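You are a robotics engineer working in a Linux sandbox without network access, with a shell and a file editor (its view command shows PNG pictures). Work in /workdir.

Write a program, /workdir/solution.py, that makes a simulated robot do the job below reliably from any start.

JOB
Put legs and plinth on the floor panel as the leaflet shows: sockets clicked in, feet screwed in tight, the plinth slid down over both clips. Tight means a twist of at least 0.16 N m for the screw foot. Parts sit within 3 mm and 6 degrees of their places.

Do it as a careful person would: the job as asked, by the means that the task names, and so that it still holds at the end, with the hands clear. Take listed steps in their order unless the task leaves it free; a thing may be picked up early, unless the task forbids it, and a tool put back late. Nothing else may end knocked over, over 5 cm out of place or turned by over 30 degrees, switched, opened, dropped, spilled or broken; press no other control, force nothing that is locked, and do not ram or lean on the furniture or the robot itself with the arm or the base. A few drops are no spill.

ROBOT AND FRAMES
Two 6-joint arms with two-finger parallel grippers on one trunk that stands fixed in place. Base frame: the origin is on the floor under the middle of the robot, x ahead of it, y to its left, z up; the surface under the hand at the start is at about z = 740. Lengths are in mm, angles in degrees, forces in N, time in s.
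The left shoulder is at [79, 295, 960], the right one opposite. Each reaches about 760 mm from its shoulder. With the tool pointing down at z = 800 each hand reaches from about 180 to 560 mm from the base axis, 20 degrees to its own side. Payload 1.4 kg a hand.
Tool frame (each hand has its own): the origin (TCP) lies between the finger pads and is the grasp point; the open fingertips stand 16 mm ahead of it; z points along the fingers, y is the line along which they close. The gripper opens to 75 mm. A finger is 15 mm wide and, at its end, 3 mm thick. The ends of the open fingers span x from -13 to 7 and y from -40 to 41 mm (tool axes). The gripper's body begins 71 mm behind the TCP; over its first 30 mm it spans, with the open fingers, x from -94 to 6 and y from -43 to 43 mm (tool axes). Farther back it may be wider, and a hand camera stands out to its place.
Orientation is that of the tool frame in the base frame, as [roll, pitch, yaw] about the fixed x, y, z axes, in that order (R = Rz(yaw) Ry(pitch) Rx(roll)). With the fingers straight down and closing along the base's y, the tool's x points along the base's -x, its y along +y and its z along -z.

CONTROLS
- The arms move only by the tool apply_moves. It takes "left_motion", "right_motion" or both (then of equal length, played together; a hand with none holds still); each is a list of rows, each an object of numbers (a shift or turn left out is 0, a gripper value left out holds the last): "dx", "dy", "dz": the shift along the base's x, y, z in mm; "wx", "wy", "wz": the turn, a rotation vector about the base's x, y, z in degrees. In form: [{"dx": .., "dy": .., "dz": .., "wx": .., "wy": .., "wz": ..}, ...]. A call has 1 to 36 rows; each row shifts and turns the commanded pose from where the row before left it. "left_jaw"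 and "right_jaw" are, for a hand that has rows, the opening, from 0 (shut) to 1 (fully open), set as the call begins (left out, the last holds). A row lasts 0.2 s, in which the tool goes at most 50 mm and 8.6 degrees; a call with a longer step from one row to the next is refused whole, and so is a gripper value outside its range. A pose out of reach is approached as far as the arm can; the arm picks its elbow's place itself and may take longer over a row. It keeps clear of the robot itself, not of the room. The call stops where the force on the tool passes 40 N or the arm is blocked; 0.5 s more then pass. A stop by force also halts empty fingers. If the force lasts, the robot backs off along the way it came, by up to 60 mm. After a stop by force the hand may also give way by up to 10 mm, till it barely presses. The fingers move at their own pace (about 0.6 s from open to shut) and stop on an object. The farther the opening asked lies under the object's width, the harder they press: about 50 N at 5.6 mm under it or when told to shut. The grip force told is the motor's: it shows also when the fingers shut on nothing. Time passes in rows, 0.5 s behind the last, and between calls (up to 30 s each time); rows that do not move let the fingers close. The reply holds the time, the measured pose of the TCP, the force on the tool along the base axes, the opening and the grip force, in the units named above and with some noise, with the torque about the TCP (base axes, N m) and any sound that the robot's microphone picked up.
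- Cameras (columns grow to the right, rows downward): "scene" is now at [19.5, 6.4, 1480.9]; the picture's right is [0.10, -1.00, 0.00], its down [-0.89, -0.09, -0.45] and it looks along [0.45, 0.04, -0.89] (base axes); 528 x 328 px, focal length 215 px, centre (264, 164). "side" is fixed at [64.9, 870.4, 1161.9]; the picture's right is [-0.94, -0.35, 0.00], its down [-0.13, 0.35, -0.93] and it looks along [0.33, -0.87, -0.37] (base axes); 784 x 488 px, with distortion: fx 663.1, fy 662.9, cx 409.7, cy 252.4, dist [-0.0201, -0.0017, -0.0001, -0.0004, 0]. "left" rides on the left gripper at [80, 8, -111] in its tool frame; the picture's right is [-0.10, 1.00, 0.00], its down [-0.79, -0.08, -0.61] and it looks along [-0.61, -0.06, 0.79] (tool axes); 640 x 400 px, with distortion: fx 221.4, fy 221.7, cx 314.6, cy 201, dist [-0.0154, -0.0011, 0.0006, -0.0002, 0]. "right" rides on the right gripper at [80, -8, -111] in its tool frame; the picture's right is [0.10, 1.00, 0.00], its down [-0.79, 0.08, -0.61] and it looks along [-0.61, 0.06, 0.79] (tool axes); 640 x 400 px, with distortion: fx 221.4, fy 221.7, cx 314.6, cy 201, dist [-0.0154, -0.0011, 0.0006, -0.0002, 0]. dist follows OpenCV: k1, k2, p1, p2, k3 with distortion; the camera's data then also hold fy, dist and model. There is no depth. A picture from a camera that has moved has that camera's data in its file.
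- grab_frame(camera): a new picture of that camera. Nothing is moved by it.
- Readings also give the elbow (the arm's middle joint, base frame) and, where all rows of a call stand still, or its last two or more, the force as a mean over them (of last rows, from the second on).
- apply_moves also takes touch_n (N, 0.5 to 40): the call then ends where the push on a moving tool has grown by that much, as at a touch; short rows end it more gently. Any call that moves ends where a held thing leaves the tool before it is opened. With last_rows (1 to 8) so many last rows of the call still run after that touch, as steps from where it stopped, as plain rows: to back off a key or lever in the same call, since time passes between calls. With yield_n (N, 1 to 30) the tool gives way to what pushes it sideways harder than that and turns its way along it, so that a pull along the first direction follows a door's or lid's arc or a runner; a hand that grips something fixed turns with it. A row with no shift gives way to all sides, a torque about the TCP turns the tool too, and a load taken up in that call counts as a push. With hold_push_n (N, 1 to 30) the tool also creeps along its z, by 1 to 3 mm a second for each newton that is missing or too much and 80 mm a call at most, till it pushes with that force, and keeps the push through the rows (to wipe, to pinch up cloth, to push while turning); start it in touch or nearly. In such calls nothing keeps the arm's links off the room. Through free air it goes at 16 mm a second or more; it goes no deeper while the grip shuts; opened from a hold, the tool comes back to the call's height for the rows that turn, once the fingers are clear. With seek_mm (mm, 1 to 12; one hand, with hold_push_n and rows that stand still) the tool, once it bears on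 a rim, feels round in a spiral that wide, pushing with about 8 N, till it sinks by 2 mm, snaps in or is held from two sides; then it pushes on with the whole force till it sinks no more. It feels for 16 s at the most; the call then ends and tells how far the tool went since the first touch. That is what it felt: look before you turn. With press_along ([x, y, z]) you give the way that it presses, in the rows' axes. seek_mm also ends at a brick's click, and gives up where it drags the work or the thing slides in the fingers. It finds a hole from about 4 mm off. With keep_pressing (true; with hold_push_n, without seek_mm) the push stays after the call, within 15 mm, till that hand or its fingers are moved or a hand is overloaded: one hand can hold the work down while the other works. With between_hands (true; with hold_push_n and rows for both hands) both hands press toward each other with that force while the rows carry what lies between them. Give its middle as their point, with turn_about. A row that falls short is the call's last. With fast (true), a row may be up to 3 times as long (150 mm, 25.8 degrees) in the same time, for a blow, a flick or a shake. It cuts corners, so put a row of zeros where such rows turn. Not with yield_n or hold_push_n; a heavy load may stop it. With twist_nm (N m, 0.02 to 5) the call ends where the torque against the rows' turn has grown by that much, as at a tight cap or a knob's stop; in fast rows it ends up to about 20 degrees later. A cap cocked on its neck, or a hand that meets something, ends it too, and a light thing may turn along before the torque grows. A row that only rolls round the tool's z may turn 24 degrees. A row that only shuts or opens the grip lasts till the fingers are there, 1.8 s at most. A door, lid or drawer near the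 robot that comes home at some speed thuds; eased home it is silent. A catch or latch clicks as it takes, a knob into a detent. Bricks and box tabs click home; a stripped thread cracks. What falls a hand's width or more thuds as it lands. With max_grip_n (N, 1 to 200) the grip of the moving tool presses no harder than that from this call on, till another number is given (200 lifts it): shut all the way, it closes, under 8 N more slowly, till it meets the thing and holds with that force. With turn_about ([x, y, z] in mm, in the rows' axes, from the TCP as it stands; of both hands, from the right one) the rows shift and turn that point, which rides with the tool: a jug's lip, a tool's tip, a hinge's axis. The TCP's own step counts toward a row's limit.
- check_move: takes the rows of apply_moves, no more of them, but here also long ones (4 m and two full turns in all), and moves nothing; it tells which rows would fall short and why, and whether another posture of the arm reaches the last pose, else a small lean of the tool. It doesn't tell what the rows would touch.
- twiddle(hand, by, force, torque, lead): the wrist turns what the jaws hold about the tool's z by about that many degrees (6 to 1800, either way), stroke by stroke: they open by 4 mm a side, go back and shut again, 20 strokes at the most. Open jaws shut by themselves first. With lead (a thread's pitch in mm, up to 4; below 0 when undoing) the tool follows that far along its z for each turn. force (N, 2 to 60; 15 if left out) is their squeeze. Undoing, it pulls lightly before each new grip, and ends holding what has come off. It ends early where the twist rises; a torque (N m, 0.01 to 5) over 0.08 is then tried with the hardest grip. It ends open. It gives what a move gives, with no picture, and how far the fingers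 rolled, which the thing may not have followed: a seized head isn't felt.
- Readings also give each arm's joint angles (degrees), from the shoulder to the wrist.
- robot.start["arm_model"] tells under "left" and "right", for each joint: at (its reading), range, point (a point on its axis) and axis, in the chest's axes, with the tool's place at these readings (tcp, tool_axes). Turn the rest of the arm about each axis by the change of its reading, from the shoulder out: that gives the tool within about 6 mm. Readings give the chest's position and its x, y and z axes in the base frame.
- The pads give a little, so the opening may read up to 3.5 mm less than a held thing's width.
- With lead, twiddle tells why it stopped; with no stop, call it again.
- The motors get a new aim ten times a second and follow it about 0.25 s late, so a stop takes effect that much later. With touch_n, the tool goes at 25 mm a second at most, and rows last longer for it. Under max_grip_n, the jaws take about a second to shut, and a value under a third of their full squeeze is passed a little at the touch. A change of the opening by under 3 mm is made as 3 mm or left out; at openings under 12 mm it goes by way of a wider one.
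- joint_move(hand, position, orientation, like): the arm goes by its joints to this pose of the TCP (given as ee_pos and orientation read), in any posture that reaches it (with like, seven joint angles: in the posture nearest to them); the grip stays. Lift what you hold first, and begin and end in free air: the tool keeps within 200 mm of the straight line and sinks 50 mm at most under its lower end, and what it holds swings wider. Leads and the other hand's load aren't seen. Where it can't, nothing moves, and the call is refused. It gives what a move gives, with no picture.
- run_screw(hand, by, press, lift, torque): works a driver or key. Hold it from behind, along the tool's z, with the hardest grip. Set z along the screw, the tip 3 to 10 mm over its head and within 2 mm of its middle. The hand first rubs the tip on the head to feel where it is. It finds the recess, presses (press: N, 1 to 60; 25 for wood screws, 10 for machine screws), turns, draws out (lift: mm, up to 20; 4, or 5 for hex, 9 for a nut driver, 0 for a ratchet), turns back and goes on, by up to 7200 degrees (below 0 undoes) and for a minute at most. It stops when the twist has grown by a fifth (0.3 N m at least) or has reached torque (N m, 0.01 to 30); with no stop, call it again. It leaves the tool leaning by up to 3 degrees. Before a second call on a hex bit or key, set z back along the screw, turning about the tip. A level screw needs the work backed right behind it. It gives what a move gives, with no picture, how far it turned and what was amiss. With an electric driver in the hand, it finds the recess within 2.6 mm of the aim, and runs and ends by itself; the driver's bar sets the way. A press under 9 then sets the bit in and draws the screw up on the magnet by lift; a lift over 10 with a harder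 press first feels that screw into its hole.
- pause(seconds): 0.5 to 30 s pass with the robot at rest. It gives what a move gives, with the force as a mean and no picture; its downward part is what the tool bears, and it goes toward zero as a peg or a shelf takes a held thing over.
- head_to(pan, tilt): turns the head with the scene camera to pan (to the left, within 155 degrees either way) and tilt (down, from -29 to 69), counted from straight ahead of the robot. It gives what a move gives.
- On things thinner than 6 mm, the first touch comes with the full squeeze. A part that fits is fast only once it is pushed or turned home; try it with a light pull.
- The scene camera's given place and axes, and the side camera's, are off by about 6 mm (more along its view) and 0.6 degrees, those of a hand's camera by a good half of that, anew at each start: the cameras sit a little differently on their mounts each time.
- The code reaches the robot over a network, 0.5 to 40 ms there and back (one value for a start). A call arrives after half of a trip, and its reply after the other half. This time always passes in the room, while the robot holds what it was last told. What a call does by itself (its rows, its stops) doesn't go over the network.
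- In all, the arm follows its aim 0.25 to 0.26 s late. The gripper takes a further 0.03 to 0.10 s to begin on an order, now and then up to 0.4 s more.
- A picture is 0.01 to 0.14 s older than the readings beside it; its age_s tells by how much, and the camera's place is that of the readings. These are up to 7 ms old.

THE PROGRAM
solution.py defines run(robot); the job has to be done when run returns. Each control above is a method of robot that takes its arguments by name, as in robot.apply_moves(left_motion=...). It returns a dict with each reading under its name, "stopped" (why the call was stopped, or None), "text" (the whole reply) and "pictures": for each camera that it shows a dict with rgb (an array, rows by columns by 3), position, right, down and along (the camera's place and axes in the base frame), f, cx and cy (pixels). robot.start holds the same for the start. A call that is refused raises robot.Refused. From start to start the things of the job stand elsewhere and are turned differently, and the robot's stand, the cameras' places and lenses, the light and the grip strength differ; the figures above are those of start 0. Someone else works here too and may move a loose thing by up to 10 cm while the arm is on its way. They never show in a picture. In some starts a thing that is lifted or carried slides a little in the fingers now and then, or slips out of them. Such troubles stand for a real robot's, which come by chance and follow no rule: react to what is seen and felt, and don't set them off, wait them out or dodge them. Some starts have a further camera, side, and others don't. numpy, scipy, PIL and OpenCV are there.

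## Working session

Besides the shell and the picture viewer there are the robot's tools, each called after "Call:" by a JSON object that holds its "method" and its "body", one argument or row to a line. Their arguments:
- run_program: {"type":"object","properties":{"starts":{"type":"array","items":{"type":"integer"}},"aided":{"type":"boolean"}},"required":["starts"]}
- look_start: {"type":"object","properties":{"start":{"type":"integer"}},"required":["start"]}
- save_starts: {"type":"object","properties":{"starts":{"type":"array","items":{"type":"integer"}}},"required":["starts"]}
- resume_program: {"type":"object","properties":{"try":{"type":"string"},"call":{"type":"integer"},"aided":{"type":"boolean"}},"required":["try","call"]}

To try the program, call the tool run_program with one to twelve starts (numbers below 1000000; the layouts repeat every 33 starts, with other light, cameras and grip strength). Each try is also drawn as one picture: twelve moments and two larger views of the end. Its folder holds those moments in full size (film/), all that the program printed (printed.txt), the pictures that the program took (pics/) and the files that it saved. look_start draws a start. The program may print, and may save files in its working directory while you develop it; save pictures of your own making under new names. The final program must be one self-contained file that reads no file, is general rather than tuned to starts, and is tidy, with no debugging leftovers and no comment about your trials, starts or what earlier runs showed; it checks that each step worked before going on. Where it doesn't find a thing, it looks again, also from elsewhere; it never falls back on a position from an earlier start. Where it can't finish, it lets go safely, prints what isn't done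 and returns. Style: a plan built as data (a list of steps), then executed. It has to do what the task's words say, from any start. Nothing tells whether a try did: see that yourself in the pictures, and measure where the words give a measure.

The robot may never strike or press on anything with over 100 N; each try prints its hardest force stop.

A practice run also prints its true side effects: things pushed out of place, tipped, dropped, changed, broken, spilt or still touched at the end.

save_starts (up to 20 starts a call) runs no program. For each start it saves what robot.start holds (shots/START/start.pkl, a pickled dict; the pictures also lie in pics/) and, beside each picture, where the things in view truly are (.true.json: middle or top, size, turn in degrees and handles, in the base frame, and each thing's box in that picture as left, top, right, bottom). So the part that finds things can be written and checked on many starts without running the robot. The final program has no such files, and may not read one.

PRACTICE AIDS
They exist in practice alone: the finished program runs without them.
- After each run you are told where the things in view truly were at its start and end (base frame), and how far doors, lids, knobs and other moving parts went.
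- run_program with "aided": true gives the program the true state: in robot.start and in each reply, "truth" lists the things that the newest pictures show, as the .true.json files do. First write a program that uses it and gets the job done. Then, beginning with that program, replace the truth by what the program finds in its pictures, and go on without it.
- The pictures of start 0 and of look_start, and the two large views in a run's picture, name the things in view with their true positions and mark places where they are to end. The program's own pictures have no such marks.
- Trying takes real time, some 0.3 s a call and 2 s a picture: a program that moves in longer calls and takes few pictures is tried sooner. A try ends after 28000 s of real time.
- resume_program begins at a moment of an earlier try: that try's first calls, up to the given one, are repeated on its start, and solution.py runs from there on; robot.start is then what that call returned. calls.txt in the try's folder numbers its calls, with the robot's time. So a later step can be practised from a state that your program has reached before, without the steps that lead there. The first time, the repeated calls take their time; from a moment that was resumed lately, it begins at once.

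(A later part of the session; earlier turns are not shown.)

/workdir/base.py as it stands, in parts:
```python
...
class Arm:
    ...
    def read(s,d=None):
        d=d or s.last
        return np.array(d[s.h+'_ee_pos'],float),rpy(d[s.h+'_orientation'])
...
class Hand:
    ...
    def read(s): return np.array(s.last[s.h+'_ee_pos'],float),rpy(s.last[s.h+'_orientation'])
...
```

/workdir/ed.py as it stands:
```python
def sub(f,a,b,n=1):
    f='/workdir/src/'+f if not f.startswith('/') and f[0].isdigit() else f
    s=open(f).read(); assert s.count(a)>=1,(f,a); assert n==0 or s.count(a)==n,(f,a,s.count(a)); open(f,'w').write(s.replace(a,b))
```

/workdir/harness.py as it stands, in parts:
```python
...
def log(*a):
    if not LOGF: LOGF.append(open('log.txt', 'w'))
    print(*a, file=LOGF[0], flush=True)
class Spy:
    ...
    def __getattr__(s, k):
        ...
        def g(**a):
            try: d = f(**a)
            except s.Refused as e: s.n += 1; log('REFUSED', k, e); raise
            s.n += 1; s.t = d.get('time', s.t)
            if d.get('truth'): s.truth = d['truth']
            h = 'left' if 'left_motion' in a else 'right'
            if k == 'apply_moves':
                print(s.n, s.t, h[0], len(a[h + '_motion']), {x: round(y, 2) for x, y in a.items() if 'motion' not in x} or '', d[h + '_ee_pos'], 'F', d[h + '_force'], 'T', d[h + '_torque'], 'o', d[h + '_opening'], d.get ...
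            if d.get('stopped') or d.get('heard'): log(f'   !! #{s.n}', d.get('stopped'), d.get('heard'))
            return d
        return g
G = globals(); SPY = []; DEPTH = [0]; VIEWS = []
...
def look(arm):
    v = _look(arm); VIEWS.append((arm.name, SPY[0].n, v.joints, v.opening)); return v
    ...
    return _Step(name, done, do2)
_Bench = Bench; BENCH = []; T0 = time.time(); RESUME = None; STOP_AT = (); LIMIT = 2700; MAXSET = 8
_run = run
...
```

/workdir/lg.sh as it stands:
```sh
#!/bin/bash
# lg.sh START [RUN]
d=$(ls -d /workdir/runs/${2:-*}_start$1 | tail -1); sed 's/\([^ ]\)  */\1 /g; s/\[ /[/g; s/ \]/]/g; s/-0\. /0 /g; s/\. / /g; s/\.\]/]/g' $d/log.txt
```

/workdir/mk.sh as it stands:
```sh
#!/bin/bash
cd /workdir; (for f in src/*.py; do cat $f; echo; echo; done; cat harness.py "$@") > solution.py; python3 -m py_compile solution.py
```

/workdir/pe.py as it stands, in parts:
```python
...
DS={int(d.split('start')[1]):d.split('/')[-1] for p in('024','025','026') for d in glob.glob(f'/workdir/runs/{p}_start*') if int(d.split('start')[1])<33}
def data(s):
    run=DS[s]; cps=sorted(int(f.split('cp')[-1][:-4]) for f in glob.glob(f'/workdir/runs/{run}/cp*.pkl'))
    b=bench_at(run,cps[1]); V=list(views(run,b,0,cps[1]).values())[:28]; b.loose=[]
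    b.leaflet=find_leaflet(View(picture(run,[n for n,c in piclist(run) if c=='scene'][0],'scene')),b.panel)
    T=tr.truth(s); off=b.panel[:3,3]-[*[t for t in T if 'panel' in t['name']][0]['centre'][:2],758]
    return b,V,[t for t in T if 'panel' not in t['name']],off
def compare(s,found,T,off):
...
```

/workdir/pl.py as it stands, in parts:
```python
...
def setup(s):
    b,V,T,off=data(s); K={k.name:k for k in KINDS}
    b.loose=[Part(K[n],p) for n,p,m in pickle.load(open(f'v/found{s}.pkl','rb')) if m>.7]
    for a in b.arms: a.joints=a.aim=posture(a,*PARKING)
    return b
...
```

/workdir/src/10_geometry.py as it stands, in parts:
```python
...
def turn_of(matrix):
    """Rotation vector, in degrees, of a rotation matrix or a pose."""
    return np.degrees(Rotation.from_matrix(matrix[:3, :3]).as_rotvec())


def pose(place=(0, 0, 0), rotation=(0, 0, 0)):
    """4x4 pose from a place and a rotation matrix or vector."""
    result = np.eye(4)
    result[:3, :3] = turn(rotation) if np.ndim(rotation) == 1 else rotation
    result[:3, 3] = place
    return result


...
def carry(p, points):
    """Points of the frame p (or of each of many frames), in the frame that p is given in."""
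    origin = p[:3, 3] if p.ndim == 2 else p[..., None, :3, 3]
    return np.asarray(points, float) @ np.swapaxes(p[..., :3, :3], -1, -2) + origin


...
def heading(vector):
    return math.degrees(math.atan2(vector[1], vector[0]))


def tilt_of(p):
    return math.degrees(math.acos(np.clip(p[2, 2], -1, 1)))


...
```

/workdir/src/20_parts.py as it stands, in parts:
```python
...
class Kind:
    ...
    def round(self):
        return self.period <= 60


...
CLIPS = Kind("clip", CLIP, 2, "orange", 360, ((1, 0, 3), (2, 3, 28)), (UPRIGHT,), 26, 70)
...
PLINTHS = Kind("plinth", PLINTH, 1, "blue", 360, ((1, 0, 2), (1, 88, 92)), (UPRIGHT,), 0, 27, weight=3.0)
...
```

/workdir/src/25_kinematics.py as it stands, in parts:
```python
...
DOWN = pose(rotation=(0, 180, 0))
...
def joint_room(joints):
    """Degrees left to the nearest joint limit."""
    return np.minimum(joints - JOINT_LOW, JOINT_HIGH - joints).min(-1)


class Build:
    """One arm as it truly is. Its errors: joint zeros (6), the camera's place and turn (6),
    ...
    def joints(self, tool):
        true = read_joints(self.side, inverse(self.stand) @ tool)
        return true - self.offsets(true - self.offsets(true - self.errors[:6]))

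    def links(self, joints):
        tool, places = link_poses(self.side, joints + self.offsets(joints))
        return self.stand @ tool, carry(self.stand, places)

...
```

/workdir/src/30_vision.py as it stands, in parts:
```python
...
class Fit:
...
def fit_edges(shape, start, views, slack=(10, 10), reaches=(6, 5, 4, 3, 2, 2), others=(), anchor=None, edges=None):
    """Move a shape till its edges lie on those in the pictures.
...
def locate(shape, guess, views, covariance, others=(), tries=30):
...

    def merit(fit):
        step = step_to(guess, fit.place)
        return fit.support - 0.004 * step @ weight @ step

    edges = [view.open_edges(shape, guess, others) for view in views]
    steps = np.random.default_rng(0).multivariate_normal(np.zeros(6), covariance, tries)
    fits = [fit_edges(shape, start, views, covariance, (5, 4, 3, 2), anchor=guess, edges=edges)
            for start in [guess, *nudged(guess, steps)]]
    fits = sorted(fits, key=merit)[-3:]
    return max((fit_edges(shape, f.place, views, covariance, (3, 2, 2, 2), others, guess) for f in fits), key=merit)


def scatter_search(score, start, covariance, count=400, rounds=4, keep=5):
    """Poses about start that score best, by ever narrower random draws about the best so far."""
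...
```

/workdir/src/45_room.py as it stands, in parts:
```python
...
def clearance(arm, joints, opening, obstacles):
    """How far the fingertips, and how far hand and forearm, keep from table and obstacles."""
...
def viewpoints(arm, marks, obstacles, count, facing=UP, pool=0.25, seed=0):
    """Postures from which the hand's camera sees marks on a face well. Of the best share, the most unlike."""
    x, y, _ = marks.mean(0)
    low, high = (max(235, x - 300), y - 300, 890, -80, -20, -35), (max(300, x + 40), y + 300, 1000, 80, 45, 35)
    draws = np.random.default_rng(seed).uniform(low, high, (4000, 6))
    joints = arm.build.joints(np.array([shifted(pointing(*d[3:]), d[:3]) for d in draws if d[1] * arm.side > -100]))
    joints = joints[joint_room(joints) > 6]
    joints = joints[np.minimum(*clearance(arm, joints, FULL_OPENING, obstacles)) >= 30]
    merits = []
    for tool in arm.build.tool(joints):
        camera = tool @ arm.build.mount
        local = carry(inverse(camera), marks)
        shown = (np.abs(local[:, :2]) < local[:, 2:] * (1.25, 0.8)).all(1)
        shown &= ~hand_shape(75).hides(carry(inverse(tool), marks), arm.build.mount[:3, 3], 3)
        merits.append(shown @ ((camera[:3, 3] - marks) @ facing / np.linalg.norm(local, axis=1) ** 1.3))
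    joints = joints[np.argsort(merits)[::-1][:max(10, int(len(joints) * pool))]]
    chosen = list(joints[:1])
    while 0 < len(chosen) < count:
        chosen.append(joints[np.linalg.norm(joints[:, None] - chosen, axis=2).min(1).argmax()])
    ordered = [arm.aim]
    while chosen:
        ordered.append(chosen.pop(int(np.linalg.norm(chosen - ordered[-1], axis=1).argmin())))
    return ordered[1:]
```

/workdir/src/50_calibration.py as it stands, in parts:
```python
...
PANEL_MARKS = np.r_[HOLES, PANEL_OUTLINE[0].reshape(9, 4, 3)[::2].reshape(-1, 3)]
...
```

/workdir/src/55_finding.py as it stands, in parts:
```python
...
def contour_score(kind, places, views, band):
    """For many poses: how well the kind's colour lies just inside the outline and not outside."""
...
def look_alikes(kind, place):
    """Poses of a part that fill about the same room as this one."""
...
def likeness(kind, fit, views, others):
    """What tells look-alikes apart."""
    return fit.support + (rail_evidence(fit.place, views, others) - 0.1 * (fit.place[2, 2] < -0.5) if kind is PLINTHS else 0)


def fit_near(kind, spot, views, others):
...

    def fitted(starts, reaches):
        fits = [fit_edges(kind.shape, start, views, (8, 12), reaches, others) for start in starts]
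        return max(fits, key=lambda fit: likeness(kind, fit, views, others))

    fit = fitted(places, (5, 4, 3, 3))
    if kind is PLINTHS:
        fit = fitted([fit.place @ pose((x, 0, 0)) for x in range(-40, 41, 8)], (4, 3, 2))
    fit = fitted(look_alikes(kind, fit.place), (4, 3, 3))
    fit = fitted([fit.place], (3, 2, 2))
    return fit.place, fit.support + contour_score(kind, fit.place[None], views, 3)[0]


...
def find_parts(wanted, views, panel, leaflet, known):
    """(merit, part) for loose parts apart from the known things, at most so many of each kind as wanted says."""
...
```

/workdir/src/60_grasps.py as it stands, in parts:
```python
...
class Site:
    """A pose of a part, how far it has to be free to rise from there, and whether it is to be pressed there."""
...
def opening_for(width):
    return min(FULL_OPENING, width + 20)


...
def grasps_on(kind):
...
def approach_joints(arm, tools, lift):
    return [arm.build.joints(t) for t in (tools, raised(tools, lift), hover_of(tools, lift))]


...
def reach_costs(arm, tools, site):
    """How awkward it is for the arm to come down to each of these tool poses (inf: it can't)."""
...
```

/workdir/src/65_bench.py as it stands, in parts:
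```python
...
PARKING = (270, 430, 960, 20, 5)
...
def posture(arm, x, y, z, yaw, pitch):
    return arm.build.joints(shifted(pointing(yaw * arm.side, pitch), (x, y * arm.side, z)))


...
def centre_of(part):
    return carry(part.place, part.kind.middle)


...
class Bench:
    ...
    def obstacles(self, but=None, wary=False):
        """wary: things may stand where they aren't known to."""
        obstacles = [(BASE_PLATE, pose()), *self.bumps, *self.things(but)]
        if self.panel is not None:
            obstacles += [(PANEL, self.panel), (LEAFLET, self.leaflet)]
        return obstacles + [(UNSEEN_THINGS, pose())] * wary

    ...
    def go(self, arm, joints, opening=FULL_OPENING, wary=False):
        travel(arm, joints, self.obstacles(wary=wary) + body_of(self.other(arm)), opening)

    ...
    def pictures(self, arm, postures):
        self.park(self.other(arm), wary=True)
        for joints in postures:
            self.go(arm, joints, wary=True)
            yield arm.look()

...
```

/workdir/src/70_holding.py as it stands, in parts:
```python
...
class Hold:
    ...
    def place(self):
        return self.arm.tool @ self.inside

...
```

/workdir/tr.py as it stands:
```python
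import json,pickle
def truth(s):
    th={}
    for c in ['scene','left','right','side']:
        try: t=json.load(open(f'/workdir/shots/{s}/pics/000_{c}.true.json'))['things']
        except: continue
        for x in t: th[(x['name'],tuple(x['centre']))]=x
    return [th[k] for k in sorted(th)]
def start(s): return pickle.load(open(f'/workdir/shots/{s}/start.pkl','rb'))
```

View /workdir/v/a.png

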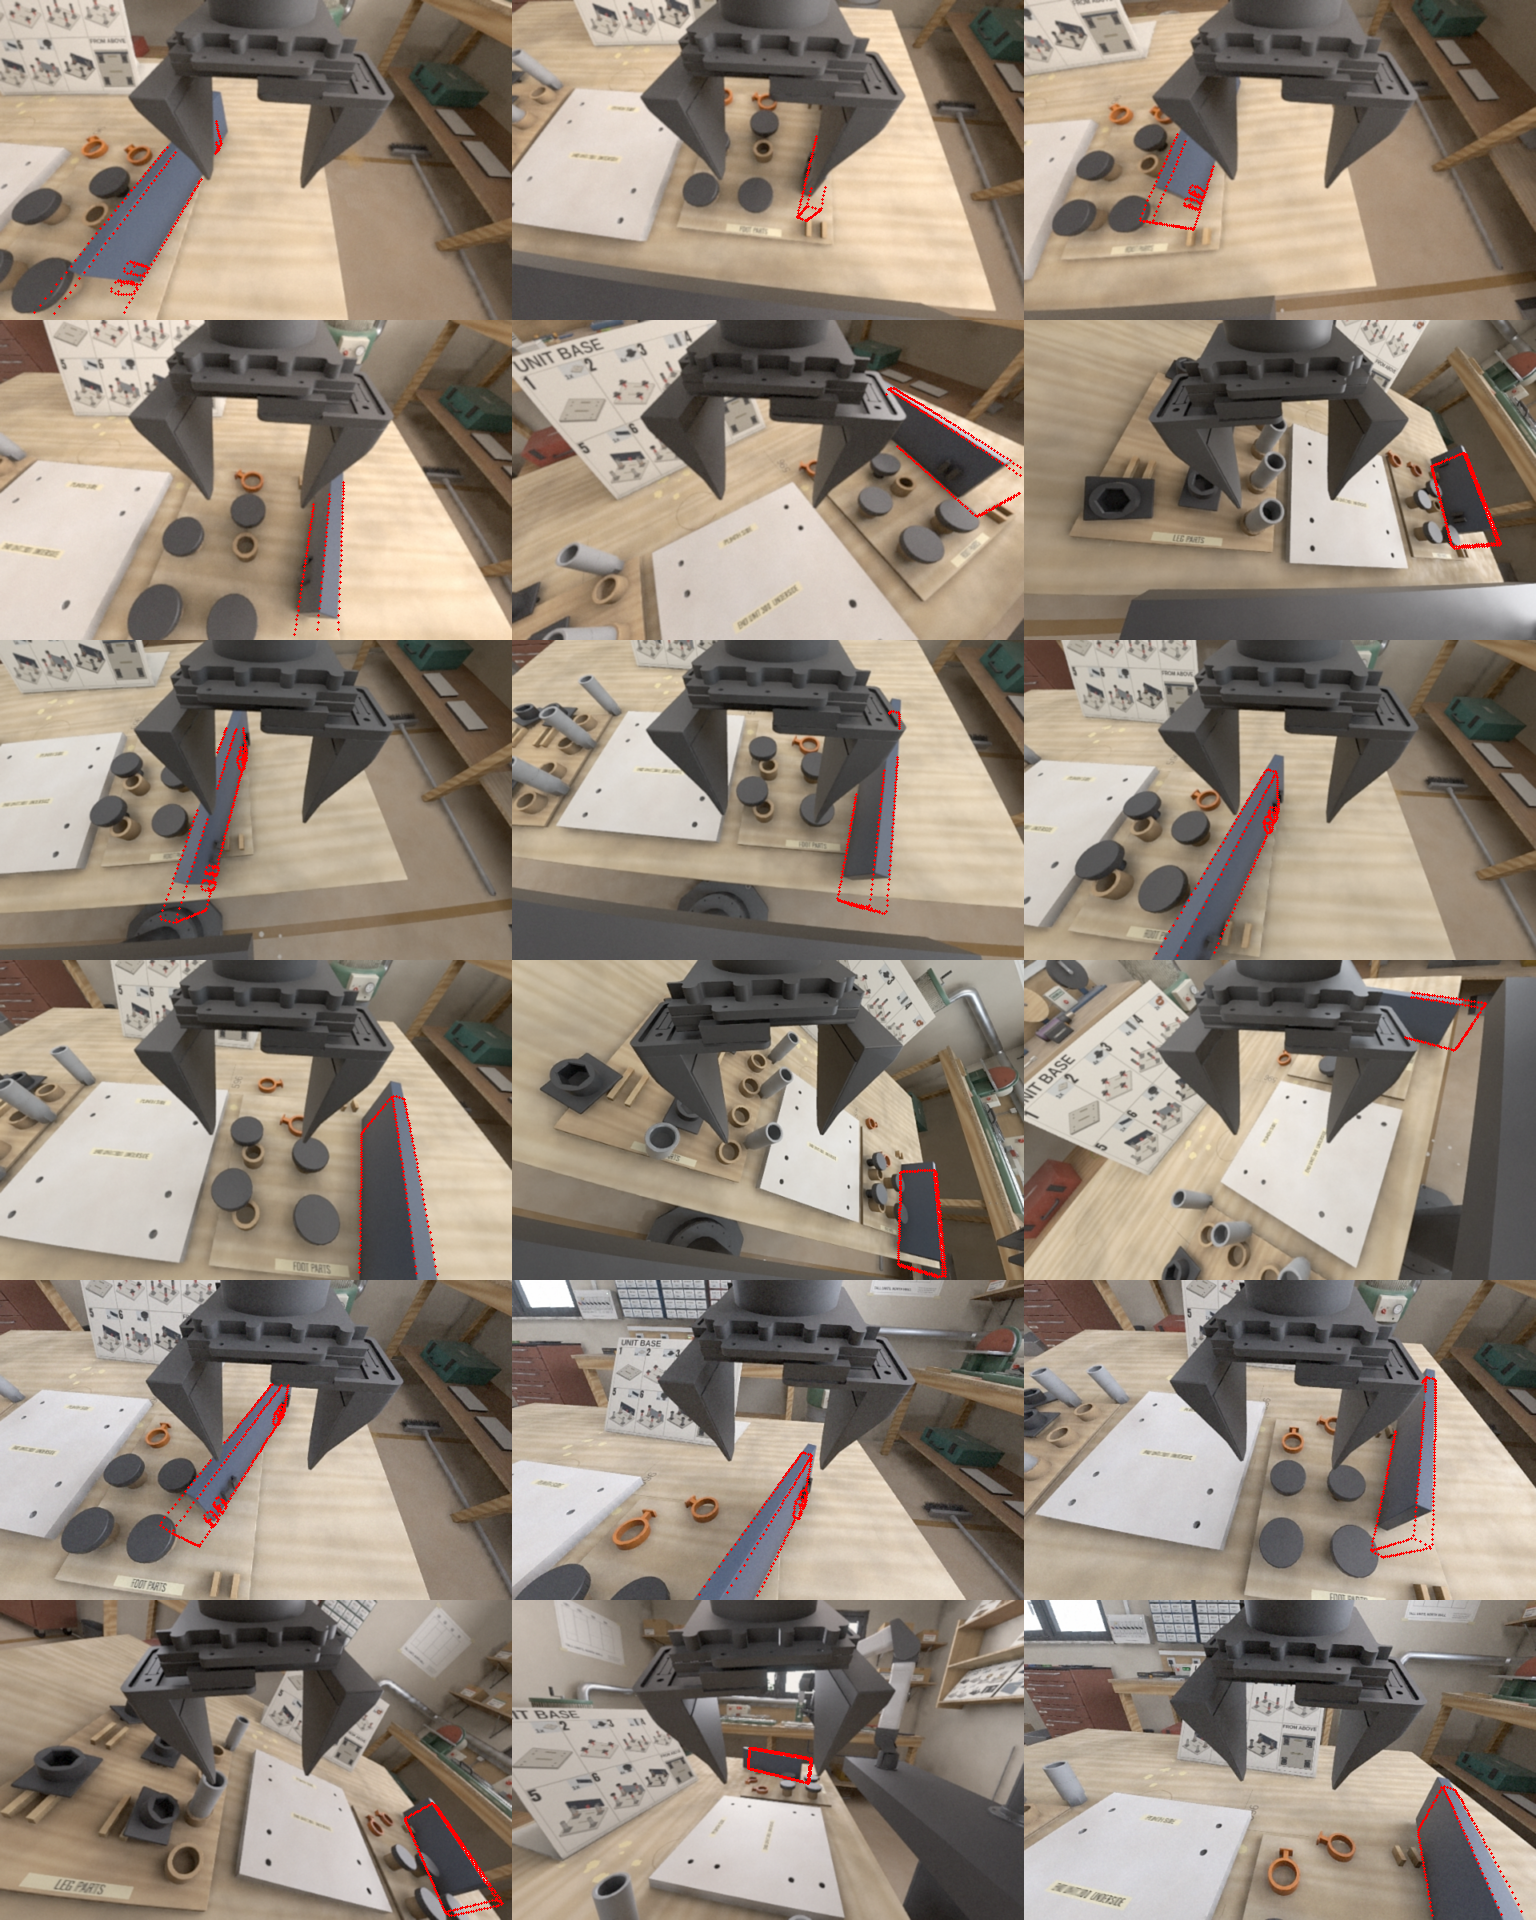

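```bash
cd /workdir; cat > e1.py <<'E'
from ed import sub
sub('55_finding.py','''    def fitted(starts, reaches):
        fits = [fit_edges(kind.shape, start, views, (8, 12), reaches, others) for start in starts]
        return max(fits, key=lambda fit: likeness(kind, fit, views, others))

    fit = fitted(places, (5, 4, 3, 3))
    if kind is PLINTHS:
        fit = fitted([fit.place @ pose((x, 0, 0)) for x in range(-40, 41, 8)], (4, 3, 2))
    fit = fitted(look_alikes(kind, fit.place), (4, 3, 3))
    fit = fitted([fit.place], (3, 2, 2))
    return fit.place, fit.support + contour_score(kind, fit.place[None], views, 3)[0]
''','''    def merit(fit):
        return fit.support + contour_score(kind, fit.place[None], views, 3)[0]

    def fitted(starts, reaches, key=merit):
        return max((fit_edges(kind.shape, start, views, (8, 12), reaches, others) for start in starts), key=key)

    best = fitted(places, (5, 4, 3, 3))
    if kind is PLINTHS:
        best = fitted([best.place @ pose((x, 0, 0)) for x in range(-48, 49, 8)], (4, 3, 2))
    best = fitted(look_alikes(kind, best.place), (4, 3, 3), lambda fit: likeness(kind, fit, views, others))
    best = fitted([best.place], (3, 2, 2))
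    return best.place, merit(best)
''')
E
python3 e1.py; cat > d2.py <<'E'
from pe import *
def f(s):
    b,V,T,off=data(s)
    found=find_parts({PLINTHS:1},V,b.panel,b.leaflet,[]); return s,[x[1] for x in compare(s,found,[t for t in T if t['name'].endswith('plinth')],off)]
for r in mp.Pool(2).imap(f,sorted(DS)): print(r)
E
python3 d2.py
cat > d1.py <<'E'
from pl import *
for s,kind,pos in [(10,CLIPS,(723,-165))]:
    b=setup(s); p=min([p for p in b.loose if p.kind is kind],key=lambda p:np.linalg.norm(centre_of(p)[:2]-pos))
    g=grasps_on(kind); tools=p.place@g.tools; a=b.arms[1]; print(p.place.round(2))
    c=reach_costs(a,tools,Site(p.place)); ok=np.isfinite(c)
    cl=np.min([clearance(a,j,opening_for(g.widths[0]),b.obstacles(p)) for j in approach_joints(a,tools[ok],35)],axis=0)
    for t,c_,k in zip(tools[ok],c[ok],cl.T): print(round(180-tilt_of(t)),round(heading(t[:,1])-90),c_.round(1),k.round(1))
E
python3 d1.py
```

```text
(0, ['ok plinth [ 360. -403.  798.] d[ 0. -0. -1.] tilt 0/0 dy-0 m0.83'])
(1, ['ok plinth [ 412. -403.  798.] d[ 2. -0. -1.] tilt 0/0 dy0 m0.85'])
(2, ['ok plinth [ 411. -405.  798.] d[ 1. -2. -1.] tilt 0/0 dy-0 m0.79'])
(3, ['ok plinth [ 463. -354.  798.] d[ 3. -1. -1.] tilt 0/0 dy0 m0.78'])
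(4, ['ok plinth [ 440. -500.  751.] d[ 2. -0. -1.] tilt 90/90 dy0 m0.91'])
(5, ['ok plinth [ 462. -405.  799.] d[ 2. -2.  0.] tilt 1/0 dy0 m0.84'])
(6, ['ok plinth [ 504. -413.  797.] d[ 1.  0. -2.] tilt 0/0 dy0 m0.85'])
(7, ['ok plinth [ 429. -459.  751.] d[-3. -0. -1.] tilt 90/90 dy0 m1.02'])
(8, ['ok plinth [ 438. -329.  798.] d[ 0. -1. -1.] tilt 0/0 dy0 m0.76'])
(9, ['ok plinth [ 511. -354.  798.] d[ 1. -1. -1.] tilt 0/0 dy-0 m0.80'])
(10, ['ok plinth [ 514. -354.  797.] d[ 4. -1. -2.] tilt 0/0 dy0 m0.87'])
(11, ['ok plinth [ 537. -466.  750.] d[-0. -0. -3.] tilt 90/90 dy0 m0.93'])
(12, ['ok plinth [ 389. -376.  798.] d[ 3. -0. -1.] tilt 0/0 dy0 m0.82'])
(13, ['ok plinth [ 413. -352.  798.] d[ 3.  1. -1.] tilt 0/0 dy0 m0.71'])
(14, ['ok plinth [ 359. -377.  799.] d[1. 1. 0.] tilt 0/0 dy0 m0.88'])
(15, ['ok plinth [ 482. -439.  799.] d[-0.  1. -0.] tilt 0/0 dy0 m0.84'])
(16, ['ok plinth [ 369. -496.  750.] d[-0. -0. -2.] tilt 90/90 dy0 m0.91'])
(17, ['ok plinth [ 459. -353.  798.] d[-1.  0. -1.] tilt 0/0 dy-0 m0.81'])
(19, ['ok plinth [ 461. -401.  799.] d[1. 2. 0.] tilt 0/0 dy-0 m0.70'])
(20, ['ok plinth [ 544. -463.  750.] d[-1.  1. -3.] tilt 90/90 dy0 m1.07'])
(23, ['ok plinth [ 460. -380.  799.] d[ 2.  1. -0.] tilt 0/0 dy-1 m0.94'])
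(24, ['ok plinth [ 360. -354.  798.] d[ 0. -1. -1.] tilt 0/0 dy0 m0.84'])
(28, ['ok plinth [ 366. -405.  799.] d[ 1. -0. -0.] tilt 0/0 dy1 m0.95'])
(29, ['ok plinth [ 356. -354.  798.] d[-4. -1. -1.] tilt 0/0 dy-1 m0.82'])
(30, ['ok plinth [ 457. -381.  797.] d[-2. -1. -2.] tilt 0/0 dy-0 m0.96'])
(32, ['ok plinth [ 354. -376.  798.] d[ 1. -1. -1.] tilt 0/0 dy-0 m0.90'])
[[   0.81   -0.58    0.02  727.66]
 [   0.58    0.81    0.   -171.85]
 [  -0.02    0.01    1.    739.6 ]
 [   0.      0.      0.      1.  ]]
64 46 5.2 [  3.4 -14. ]
59 -24 5.9 [ 3.4 -9.9]
51 -14 6.4 [ 3.6 -3.2]
54 -14 5.3 [ 3.6 -5.7]
59 -14 4.5 [ 3.5 -9.8]
47 -4 7.6 [3.8 0.2]
49 -4 5.7 [ 3.7 -1.4]
51 -4 5.0 [ 3.7 -3.1]
49 36 7.2 [ 3.7 -1.4]
51 36 5.8 [ 3.7 -3.1]
54 36 5.0 [ 3.7 -5.6]
59 36 4.5 [ 3.6 -9.8]
64 36 4.4 [  3.6 -13.9]
```

```bash
cd /workdir; cat runs/029_start8/log.txt; tail -5 runs/029_start8/trace.txt; ./lg.sh 23 | cut -c1-170 | head -150
```

```text
== find the panel and the parts #0 t=0 real=0
free_hands( ) #0
SETBACK the left arm was stopped: out of reach
== find the panel and the parts #13 t=28.9 real=35
free_hands( ) #13
SETBACK the left arm was stopped: out of reach
== find the panel and the parts #29 t=62.2 real=76
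free_hands( ) #29
62 124.2 l 12 {'left_jaw': 1.0} [492.6, 422.2, 929.5] F [-0.7, -0.9, -0.1] T [0.0, -0.02, 0.0] o 75.1  
64 127.7 l 13 {'left_jaw': 1.0} [271.1, 425.8, 955.8] F [0.2, 0.1, 0.3] T [0.03, -0.03, 0.03] o 75.1  
65 131.2 r 15 {'right_jaw': 1.0} [242.4, -133.1, 978.7] F [-0.6, 0.0, -0.8] T [0.0, -0.01, 0.01] o 75.1  
67 135.4 r 14 {'right_jaw': 1.0} [281.7, 17.9, 998.3] F [-0.6, 0.5, -0.9] T [-0.03, 0.02, 0.04] o 75.1  
69 139.4 r 11 {'right_jaw': 1.0} [310.7, 96.7, 938.3] F [0.1, -0.6, 0.5] T [0.02, -0.01, 0.02] o 75.1  
== find the panel and the parts #0 t=0 real=0
free_hands( ) #0
calibrate #61 <[423.5 49.7 758] y-7 t0> (1878s)
survey #72 panel <[423.5 49.7 758] y-7 t0> missing []
      foot<[450.1 -169.5 749.4] y116 t3>
      foot<[364.6 -171 749.7] y116 t1>
      tube<[318.8 433.3 749.1] y78 t1>
      foot<[451.4 -256.7 750.3] y149 t2>
      foot<[364.8 -257.1 749.7] y-111 t1>
      socket<[421.5 485.3 759.7] y-92 t45>
      socket<[391.6 359 761.5] y-90 t0>
      tube<[388.1 283.1 748.6] y-76 t0>
      clip<[531.8 -218.7 748.8] y-23 t1>
      tube<[520.3 326.2 749.4] y-61 t1>
      tube<[602.2 280.6 748.9] y100 t1>
      socket<[577.2 455.9 761.8] y177 t25>
      clip<[676 -179.5 740.1] y75 t1>
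      socket<[611.5 356 756.7] y-55 t11>
      plinth<[455.3 -380.9 749] y-24 t0> (2029s)
== put in socket 3 #72 t=190.8 real=2030
put_in( socket 3 ) #72
 plan_move #72 Move(8.7 left w38 at goal [-6 -19 -37] <[306.7 -36.2 758] y173 t0> last)
 plan_move #72 Move(4.0 left w38 at goal [-2 -5 -37] <[306.7 -36.2 758] y173 t0> last)
 plan_move #72 None
 plan_move #72 Move(16.8 left w38 at goal [-25 -22 -95] <[306.7 -36.2 758] y173 t0> last)
 choose_part #72 socket<[391.6 359 761.5] y-90 t0> Move(4.0 left w38 at goal [-2 -5 -37] <[306.7 -36.2 758] y173 t0> last)
 confirm #75 True socket<[391.9 358.8 762.6] y-90 t0> 0.62/241[0 0 1 0 0 0] 0.31/225[1 0 0 0 -1 8] 0.33/246[-8 8 1 3 -1 0] 0.32/219[1 0 0 1 -1 -7] TRUE d[-3 1 2] y-90 t0
 take #81 o36.0 e[-0.8 -0.2 -0.6 0.3 0 -0.1] tool [3 -4 60] (7s)
 lift_off #83 0.65/233[-2 0 0 1 0 0] TRUE d[-3 1 2] y-90 t1
 plan_move #83 Move(2.5 left w38 at goal [-2 -4 -37] <[306.7 -36.2 758] y173 t0> last)
 sight #85 0.66/231[0 0 0 0 1 0] P0.65/167[0 0 0 0 0 0] e[0.9 -1.7 28.1 0 1 -0] F[-0.2 -0.4 0.3]
 sight #87 0.65/231[0 0 0 0 0 0] P0.66/171[0 -1 1 0 0 0] e[1.4 -0.5 17.1 0.1 0.6 0.1] F[-0.5 1.7 -0.2]
 stir #91 6 e[0.8 1 2.5 0.3 -0.3 -0] F[0.8 -0.5 4.7]
 stir #92 8 e[1.4 1.2 1.3 0.6 -0.5 0.1] F[0.4 -1.7 3.1]
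 sight #93 0.66/231[0 0 0 0 0 0] P0.72/181[0 1 0 0 0 0] e[-0.1 0.3 7.1 0.6 -0.6 -0.1] F[0.4 -1.7 3.1]
   !! #98 None snap
 sight #101 0.66/231[0 0 0 0 0 0] P0.72/178[1 0 0 0 0 0] e[0.2 0.4 1.5 0.8 0.4 -0.1] F[1.9 -1.6 -0.3]
 click_in #101 True (14s)
 sits #106 True socket 3 P0.72/222[0 0 1 0 0 0] 0.65/247[0 0 1 1 0 0] TRUE d[-3 2 -1] y173 t1
== put in socket 1 #106 t=272.4 real=2115
put_in( socket 1 ) #106
 plan_move #106 Move(7.0 left w38 at goal [-6 -19 -37] <[329.5 142.8 758] y173 t0> last)
 plan_move #106 None
 plan_move #106 Move(11.1 left w38 at goal [6 -30 22] <[329.5 142.8 758] y-7 t0> last)
 choose_part #106 socket<[421.5 485.3 759.7] y-92 t45> Move(7.0 left w38 at goal [-6 -19 -37] <[329.5 142.8 758] y173 t0> last)
 confirm #109 True socket<[422.1 485.1 761.2] y-92 t45> 0.60/215[1 0 1 0 0 0] 0.34/197[1 0 1 1 4 4] 0.29/215[1 0 2 0 3 3] 0.30/220[0 0 2 0 -2 -2] TRUE d[-2 1 2] y88 t45
 take #113 o36.0 e[0.1 -0.1 -1.2 0 -0.1 0.1] tool [-29 7 60] (6s)
 lift_off #115 0.57/220[-2 -1 0 1 0 0] TRUE d[-2 2 2] y89 t45
 plan_move #115 Move(2.7 left w38 at goal [-6 -19 -37] <[329.5 142.8 758] y173 t0> last)
 sight #117 0.64/221[0 0 0 0 0 0] P0.67/409[-1 -1 2 0 0 0] e[0.6 -2.4 27.8 -0.7 0.1 0] F[0.3 0.1 -0.3]
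 sight #119 0.63/220[0 0 0 0 0 0] P0.65/406[0 0 2 0 0 0] e[-1 -1.6 17.3 0 0.6 -0.1] F[0.7 0.2 -0.4]
 stir #123 6 e[1.7 0.8 -1 0.4 -0.7 -0] F[-0.2 0.2 4.5]
 sight #124 0.64/221[0 0 0 0 0 0] P0.63/395[0 1 2 0 0 0] e[1 -0.2 5.1 0.5 -1 -0.2] F[-0.2 0.2 4.5]
   !! #128 None snap
 sight #131 0.65/221[0 0 0 0 0 0] P0.63/384[-1 -2 2 0 0 0] e[0.9 -0.1 -0.1 0.5 -0.5 -0.1] F[-0.3 -0.3 1.3]
 click_in #131 True (12s)
 sits #136 True socket 1 P0.70/405[1 1 2 0 0 0] 0.68/239[1 0 -1 1 0 0] TRUE d[-4 2 1] y-7 t1
== put in socket 4 #136 t=325.4 real=2182
put_in( socket 4 ) #136
 plan_move #136 Move(20.9 left w38 at goal [8 -39 22] <[515.1 -61.4 758] y173 t0> last)
 plan_move #136 Move(21.0 left w38 at goal [8 -39 22] <[515.1 -61.4 758] y-7 t0> last)
 plan_move #136 Move(20.2 left w38 at goal [-4 -28 -70] <[338 54.5 769] y83 t24> rest)
 plan_move #136 Move(21.0 left w38 at goal [8 -39 22] <[515.1 -61.4 758] y-7 t0> last)
 choose_part #136 socket<[577.2 455.9 761.8] y177 t25> Move(20.2 left w38 at goal [-4 -28 -70] <[338 54.5 769] y83 t24> rest)
 confirm #139 True socket<[578.6 457.9 761.4] y176 t24> 0.50/204[1 2 0 0 -1 -1] 0.31/205[1 2 0 4 -2 9] 0.28/205[2 2 0 2 -2 4] 0.30/204[1 2 0 -1 -2 -4] TRUE d[-1 2 1] y176
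 take #143 o36.3 e[0.6 -0.4 -1.7 -0.1 -0.2 -0.2] tool [16 -21 21]
 lift_off #145 0.51/198[-1 1 0 0 0 0] TRUE d[-2 1 2] y176 t24
 plan_move #145 Move(15.6 left w38 at goal [-5 -28 -71] <[338 54.5 769] y83 t24> rest)
 set_down( <[338 54.5 769] y83 t24> ) #145
  confirm #155 True socket<[333.9 55.6 768.5] y82 t23> 0.67/203[-2 0 -1 -1 0 0] 0.44/190[-2 -1 -1 -1 2 -6] 0.47/205[-2 -1 -1 0 5 -14] 0.45/203[-2 -1 -1 -1 1 -4] TRUE d[-3
 plan_move #155 Move(8.0 right w38 at goal [-3 -10 -37] <[515.1 -61.4 758] y-7 t0> last)
 confirm #158 True socket<[333.1 56.5 770.2] y83 t23> 0.63/252[-1 1 2 0 0 1] 0.30/231[0 1 1 0 -2 2] 0.26/257[0 1 2 0 -1 0] 0.32/253[0 1 2 0 3 -9] TRUE d[-4 2 1] y83 t23
 take #162 o36.0 e[-0.2 0.6 -0.2 0.1 0 0] tool [25 -22 51]
 lift_off #164 0.62/219[1 1 0 1 0 0] TRUE d[-4 2 1] y83 t23
 plan_move #164 Move(6.2 right w38 at goal [-3 -9 -37] <[515.1 -61.4 758] y-7 t0> last)
 sight #166 0.73/218[0 0 0 -1 1 0] P0.85/86[3 -1 0 0 0 0] e[-2.6 2.3 29.5 -0.5 1.5 0.1] F[1.2 -0.6 -0.6]
 sight #168 0.74/218[0 0 0 0 0 0] P0.85/89[0 0 0 0 0 0] e[-0.9 1.6 14.2 0.1 0.5 0.1] F[1.8 1.1 -1]
 stir #172 6 e[0.2 -0.4 3 0.2 -0.6 0.3] F[1.6 1.2 1.9]
 stir #173 8 e[1.3 0 3.3 0.5 -0.5 0.1] F[1.8 0.9 3.7]
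 stir #174 10 e[3.2 -0.3 3.3 0.3 -0.6 0.1] F[1.5 1.3 3.1]
 stir #175 10 e[4.3 0.7 3.5 0.6 -1 0.1] F[2.8 1.6 4.4]
 stir #176 10 e[5 0.7 3.4 0.6 -1.1 0.1] F[3.1 2.3 3.7]
 stir #177 12 e[3.7 2.3 3.5 0.3 -0.9 0.3] F[2.1 2.4 2.6]
 stir #178 12 e[0.5 1.5 3 -0.1 -0.6 0.3] F[0.5 1 3.4]
 stir #179 12 e[1.5 -0.8 2.3 -0.1 -0.6 0.3] F[-3.2 -1.9 1.4]
 sight #180 0.73/218[0 0 0 0 0 0] P0.85/90[-1 0 -1 0 0 0] e[2.4 -0.1 10.7 0.1 -0.9 -5] F[-3.2 -1.9 1.4]
 sight #182 0.74/218[0 0 0 0 0 0] P0.85/86[1 0 0 0 0 0] e[2.3 -0.5 26.1 0.1 -0.4 -4.8] F[-3.9 -1.2 -0.8]
 sight #184 0.70/218[0 0 0 0 0 0] P0.85/83[-1 1 0 0 0 0] e[2.5 -1.7 17.8 -0.2 -0.7 -0.4] F[0.2 0.8 -0.6]
 stir #188 6 e[-1.3 0.1 0.8 0.7 0.2 -0.1] F[-2.5 -1.9 2.8]
 sight #189 0.74/218[0 0 0 0 0 0] P0.84/90[-1 0 -1 0 0 0] e[-0.2 0.5 7.9 0.9 -0.2 -0.1] F[-2.5 -1.9 2.8]
   !! #195 None snap
 sight #198 0.75/218[0 0 0 0 0 0] P0.82/91[0 0 0 0 0 0] e[0 0.6 1.9 0.9 -0.2 -0] F[1.8 1.8 0.7]
 click_in #198 True (17s)
 sits #203 True socket 4 P0.85/140[0 1 1 0 0 0] 0.69/246[0 0 2 1 0 0] TRUE d[-2 5 -0] y-7 t1
== put in socket 2 #203 t=463.6 real=2353
put_in( socket 2 ) #203
 plan_move #203 Move(15.3 left w38 at goal [7 -35 22] <[538.6 118.2 758] y-7 t0> last)
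 plan_move #203 Move(15.3 left w38 at goal [7 -35 22] <[538.6 118.2 758] y-7 t0> last)
 choose_part #203 socket<[611.5 356 756.7] y-55 t11> Move(15.3 left w38 at goal [7 -35 22] <[538.6 118.2 758] y-7 t0> last)
 confirm #206 True socket<[611.8 353.8 756.6] y-56 t11> 0.60/217[0 -2 0 0 0 0] 0.36/219[1 -2 -1 -1 -1 -2] 0.35/219[1 -2 -1 0 0 0] 0.36/218[1 -2 -1 -1 -1 -4] TRUE d[-3 -1 
 take #211 o36.0 e[-0.1 -0.1 -1.1 0.3 0.1 -0] tool [-13 -25 -23]
 lift_off #213 0.55/200[0 1 -1 0 0 0] TRUE d[-1 1 1] y124 t11
 plan_move #213 Move(9.8 left w38 at goal [7 -34 22] <[538.6 118.2 758] y-7 t0> last)
 sight #215 0.49/201[0 0 0 0 0 0] P0.72/116[-3 -3 1 0 0 -1] e[3.6 4.5 29 0 -0.2 0.7] F[0.2 -0.3 0.4]
 sight #217 0.46/201[0 0 0 0 0 0] P0.66/102[0 0 2 0 0 0] e[1.4 1.5 18.8 0 -0.4 0.1] F[0.3 -0.1 0.8]
 stir #221 6 e[0.8 -0.8 3 0.2 -0.1 0.2] F[0.6 -0.2 5.3] (6s)
 stir #222 8 e[2.9 -3.2 2.9 -0.1 -0.5 0.1] F[0.6 -0.4 4.4] (6s)
 stir #223 10 e[5.2 -3.5 3 -0.4 -0.9 -0] F[1.3 -1.6 4.4]
 stir #224 10 e[4.4 -3.5 3 -0.4 -0.9 -0.3] F[2.4 -0.5 4.3]
 stir #225 10 e[4.5 -3.4 3.1 -0.6 -0.6 -0.2] F[2.2 0 2.5]
 stir #226 12 e[4.2 -2.9 2.8 -0.9 -0.8 -0.1] F[-1.2 0.1 3.1] (6s)
 stir #227 12 e[2.3 -0.6 2.4 -0.4 -0.7 -0.1] F[-1.1 1.9 3.3] (6s)
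 stir #228 12 e[-0.4 0.2 3.3 -0.2 -0.1 -0.1] F[-1.8 1.8 3.4]
 sight #229 0.44/201[0 0 0 0 0 0] 0.43/201[0 0 0 0 0 0] P0.58/113[-1 0 1 0 0 0] e[0.6 -0.1 9.6 -0.5 -0.6 -5.1] F[-1.8 1.8 3.4]
 sight #231 0.47/200[0 0 0 0 0 0] P0.59/129[1 1 2 0 0 0] e[-1.9 0.5 21.5 -0.2 0.4 -5.4] F[-0.6 0.2 -0.5]
 sight #233 0.46/200[0 0 0 0 0 0] P0.64/103[-1 0 2 0 0 0] e[1.1 0.9 18 -0.2 -0.1 0] F[-1.2 0.6 0.1]
 stir #237 6 e[0.9 -1.1 2.8 0.1 -0.1 0.1] F[-1.2 -0.9 4.8]
 stir #238 8 e[1.3 -1.9 3.2 -0.1 -0.2 0] F[2.2 -0.9 5.1]
 stir #239 10 e[4.3 -3.8 2.9 -0.2 -0.8 0.1] F[1.3 -0.9 4.2]
 stir #240 10 e[2.9 -2 3.4 -0.2 -0.4 -0] F[1.5 -1.9 4.7]
 stir #241 10 e[3.4 -3.4 2.9 -0.2 -0.4 -0.1] F[1.4 -1.1 3.5] (6s)
 stir #242 12 e[4.4 -0.9 2.5 -0.4 -0.9 0.1] F[1 0.7 2.7] (6s)
 stir #243 12 e[-1.3 0.2 2.3 0.2 -0.1 -0] F[-3.1 1.4 4.6]
 sight #244 0.44/200[0 0 0 0 0 0] 0.44/200[0 0 0 0 0 0] P0.66/87[0 0 1 0 0 0] e[-0.6 1 9.4 0.1 -0.4 5] F[-3.1 1.4 4.6]
 sight #246 0.46/201[0 0 0 0 0 0] P0.69/92[1 0 2 0 0 0] e[-5 2.8 19.6 0.7 1 4.9] F[-0.8 0.4 -0.7]
 sight #248 0.46/200[0 0 0 0 0 0] P0.63/105[0 1 2 0 0 0] e[-1.4 -0.5 14.6 0.2 0.2 -0.1] F[0.3 -0.4 -1.4]
 stir #252 6 e[1.3 0.5 0.2 0 -0.1 0] F[1.9 -1.2 2.9]
 sight #253 0.44/201[0 0 0 0 0 0] 0.45/201[0 0 0 0 0 0] P0.62/93[-1 0 1 0 0 0] e[1.7 1.4 6.5 0 0 0.2] F[1.9 -1.2 2.9]
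   !! #256 None snap
 sight #259 0.50/201[0 0 0 0 0 0] P0.59/90[0 -1 2 0 0 0] e[1.9 1.3 -0.4 -0.2 -0.1 0.1] F[-2.2 0.5 1.8]
 click_in #259 True (12s)
 sits #264 True socket 2 P0.56/169[0 0 2 0 0 0] 0.64/226[1 1 -1 0 0 0] TRUE d[-5 0 1] y173 t0
== put in tube 1 #264 t=597.8 real=2543
put_in( tube 1 ) #264
 plan_move #264 Move(2.5 left w33 at goal [-3 -10 -37] <[328.1 141.3 764] y-7 t0> last)
 plan_move #264 Move(2.5 left w33 at goal [-3 -10 -37] <[328.1 141.3 764] y-127 t0> last)
 plan_move #264 Move(3.2 left w33 at goal [-2 -10 -22] <[328.1 141.3 764] y-67 t0> last)
 plan_move #264 Move(4.8 left w33 at goal [-9 -19 -52] <[328.1 141.3 764] y53 t0> last)
 choose_part #264 tube<[388.1 283.1 748.6] y-76 t0> Move(2.5 left w33 at goal [-3 -10 -37] <[328.1 141.3 764] y-127 t0> last)
 confirm #266 True tube<[387.9 283.9 750] y-76 t1> 0.58/132[0 1 1 0 0 1] 0.30/126[-2 1 -1 0 -1 -6] TRUE d[-3 2 1] y-74 t0
 take #272 o31.9 e[-0.7 0.7 0.2 -0.1 0.1 0] tool [1 -11 14]
 lift_off #274 0.57/135[0 1 0 0 0 -1] TRUE d[-2 2 0] y-74 t0
 plan_move #274 Move(1.2 left w33 at goal [-3 -10 -37] <[328.1 141.3 764] y-127 t0> last)
 sight #276 0.58/134[0 0 0 0 0 1] P0.62/649[1 1 1 0 0 0] e[-0.9 -1.6 35.1 -0.1 -0.4 1.3] F[0.2 0.5 -0.4]
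 sight #278 0.56/147[0 0 0 0 0 0] P0.62/651[1 1 1 0 0 0] e[-0.8 -1.2 26.3 0.2 -0.1 0.5] F[0.4 -0.7 -0.2]
 stir #281 6 e[-1.1 1.1 2.7 0.3 0.1 -0.3] F[0.6 -1.8 6.3] (6s)
 stir #282 7 e[0.4 0.7 3.1 -0.1 0 -0.2] F[0.1 0.1 6] (6s)
 stir #283 7 e[-2.5 1.5 2.5 0.3 0.5 -0.1] F[0.6 -1 7.2]
 stir #284 8 e[1.4 -1.2 -6.4 -0.7 0.1 -0.3] F[1.5 -0.2 -0.5] (6s)
 sight #285 0.59/128[0 0 0 0 0 0] P0.62/630[-1 -1 2 0 0 0] e[0.4 -0.7 7.7 -0.3 0.6 -0.2] F[1.5 -0.2 -0.5]
```

```bash
cd /workdir; grep -E "^(9|1[0-4]|2[5-9]|30) " runs/029_start8/trace.txt; cat > d1.py <<'E'
from pe import *
b,V,T,off=data(8); a=b.arms[0]; a.build=Build(1,a.build.stated_mount); a.aim=posture(a,*PARKING); b.loose=[]
for seed in (0,1):
    for j in viewpoints(a,carry(b.panel,PANEL_MARKS),b.obstacles(wary=True),8,seed=seed):
        t,pl=a.build.links(j); print(j.round(),t[0,:3,3].round(),turn_of(t[0]@DOWN).round(),'elbow',pl[0,1].round(),'kn',pl[0,2].round(),'wr',pl[0,3].round(),'cam',carry(t[0],(97,0,-111)).round())
    print()
E
python3 d1.py
```

```text
9 22.9 l 13 {'left_jaw': 1.0} [383.8, 244.6, 976.1] F [0.5, -0.3, 0.5] T [0.04, 0.0, 0.02] o 75.1  
11 26.5 l 13 {'left_jaw': 1.0} [256.7, 234.9, 939.1] F [0.8, 0.6, 0.0] T [0.02, 0.01, 0.02] o 75.1  
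13 28.9 l 26 {'left_jaw': 1.0} [247.5, 231.7, 925.6] F [0.4, -0.2, 0.3] T [0.01, -0.01, -0.02] o 75.1  
14 32.6 l 16 {'left_jaw': 1.0} [268.1, 426.8, 960.0] F [-0.5, -0.6, -0.7] T [0.01, 0.0, -0.01] o 75.1  
25 55.8 l 14 {'left_jaw': 1.0} [324.0, 362.8, 955.1] F [1.1, 0.3, 0.6] T [-0.03, -0.02, -0.01] o 75.1  
27 59.6 l 13 {'left_jaw': 1.0} [248.9, 244.8, 978.3] F [1.1, 1.0, 0.3] T [0.0, 0.0, -0.02] o 75.1  
29 62.2 l 26 {'left_jaw': 1.0} [241.0, 224.3, 967.9] F [-0.3, -2.4, 1.5] T [0.02, 0.04, 0.03] o 75.1  
30 66.0 l 16 {'left_jaw': 1.0} [271.0, 424.4, 961.2] F [-0.2, -1.3, 0.0] T [0.05, 0.0, 0.03] o 75.1  
[ 10.  16. 100.  75.  79.  21.] [301. 211. 934.] [-7. 14. 12.] elbow [ 152.  284. 1213.] kn [ 394.  242. 1156.] wr [ 380.  244. 1083.] cam [ 234.  208. 1065.]
[ 33.  13. 111.  50. 125. -34.] [371. 234. 926.] [ 37.  -4. -64.] elbow [ 128.  255. 1217.] kn [ 325.  126. 1125.] wr [ 329.  123. 1051.] cam [ 285.  267. 1041.]
[-10.  20.  89.  75.  83. -68.] [377. 377. 937.] [ -9.  -1. -58.] elbow [ 171.  320. 1207.] kn [ 418.  364. 1179.] wr [ 411.  363. 1105.] cam [ 332.  474. 1039.]
[ -36.  -31.  142.   63.   45. -103.] [242. 327. 931.] [-11. -46. -65.] elbow [ -35.  231. 1186.] kn [ 167.  378. 1152.] wr [ 172.  382. 1078.] cam [173. 457. 946.]
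[ 31. -49. 152.  36.  97. -30.] [251. 233. 931.] [  7. -42. -56.] elbow [ -93.  394. 1133.] kn [ 122.  262. 1135.] wr [ 163.  237. 1079.] cam [150. 335. 964.]
[ -3. -36. 150.  40.  64.  69.] [250. 201. 931.] [-37.  -7.  64.] elbow [ -75.  292. 1173.] kn [ 172.  307. 1124.] wr [ 203.  309. 1057.] cam [ 162.  164. 1043.]
[ 46. -18. 130.  42. 103.  97.] [263.  84. 948.] [-20. -20.  53.] elbow [  19.  342. 1212.] kn [ 192.  164. 1170.] wr [ 214.  142. 1102.] cam [ 160.   20. 1032.]
[ 52.  34.  54.  79. 112. 112.] [376. -61. 999.] [ -8. -24.  61.] elbow [ 167.  166. 1176.] kn [ 319.  -26. 1235.] wr [ 328.  -37. 1163.] cam [ 292. -155. 1075.]

[-16. -21. 130.  59.  61.  32.] [259. 250. 967.] [-31.  -6.  44.] elbow [ -11.  280. 1207.] kn [ 230.  347. 1179.] wr [ 243.  351. 1106.] cam [ 157.  231. 1072.]
[25. 26. 86. 80. 63. 12.] [292. 100. 954.] [-22.  21. -10.] elbow [ 184.  242. 1197.] kn [ 409.  137. 1157.] wr [ 394.  144. 1085.] cam [ 244.  158. 1080.]
[ 18.  18.  98.  79.  88. -61.] [320. 250. 927.] [ -8.  15. -79.] elbow [ 158.  268. 1211.] kn [ 391.  191. 1153.] wr [ 372.  198. 1082.] cam [ 333.  339. 1044.]
[ 58.  42.  52.  79. 119. -24.] [366. -12. 976.] [ 28. -14. -80.] elbow [ 165.  131. 1155.] kn [ 297.  -81. 1190.] wr [ 300.  -86. 1117.] cam [ 299.   62. 1085.]
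[ 33. -49. 143.  45. 106. -24.] [250. 251. 972.] [ 13. -42. -49.] elbow [ -89.  398. 1134.] kn [ 119.  261. 1174.] wr [ 158.  235. 1117.] cam [ 133.  335. 1006.]
[-27. -19. 129.  51.  55. -89.] [316. 365. 953.] [ -4. -41. -65.] elbow [   3.  271. 1210.] kn [ 225.  385. 1177.] wr [ 245.  395. 1107.] cam [240. 487. 987.]
[ 35. -35. 148.  34.  96.  98.] [252. 136. 929.] [-28. -19.  63.] elbow [ -47.  374. 1177.] kn [ 158.  233. 1133.] wr [ 189.  211. 1070.] cam [ 157.   71. 1022.]
[ 66.  31.  72.  79. 112. 112.] [248. -70. 942.] [  3. -22.  45.] elbow [ 123.  157. 1186.] kn [ 225.  -74. 1186.] wr [ 223.  -71. 1112.] cam [ 150. -156. 1010.]
```

```bash
cd /workdir; cat > e1.py <<'E'
from ed import sub
sub('45_room.py','''    joints = joints[joint_room(joints) > 6]
''','''    joints = joints[(joint_room(joints) > 6) & (joints[:, 1] > -28)]  # folded up further, it is in its own way
''')
sub('65_bench.py','''            self.go(arm, joints, wary=True)
            yield arm.look()''','''            with contextlib.suppress(Stopped):
                self.go(arm, joints, wary=True)
            yield arm.look()''')
sub('55_finding.py','''        return fit.support + contour_score(kind, fit.place[None], views, 3)[0]
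''','''        return fit.support + contour_score(kind, fit.place[None], views, 3)[0] + 0.12 * (kind is PLINTHS)
''')
s=open('harness.py').read()
s=s.replace('''            return d
        return g''','''            if 'out of reach' in d.get('text', ''): log(f'   !! #{s.n}', [l for l in d['text'].split('\\n') if 'reach' in l][0][:300])
            return d
        return g''').replace('LIMIT = 2700','LIMIT = 4200')
open('harness.py','w').write(s)
E
python3 e1.py; ./mk.sh
```

```text
(no output)
```

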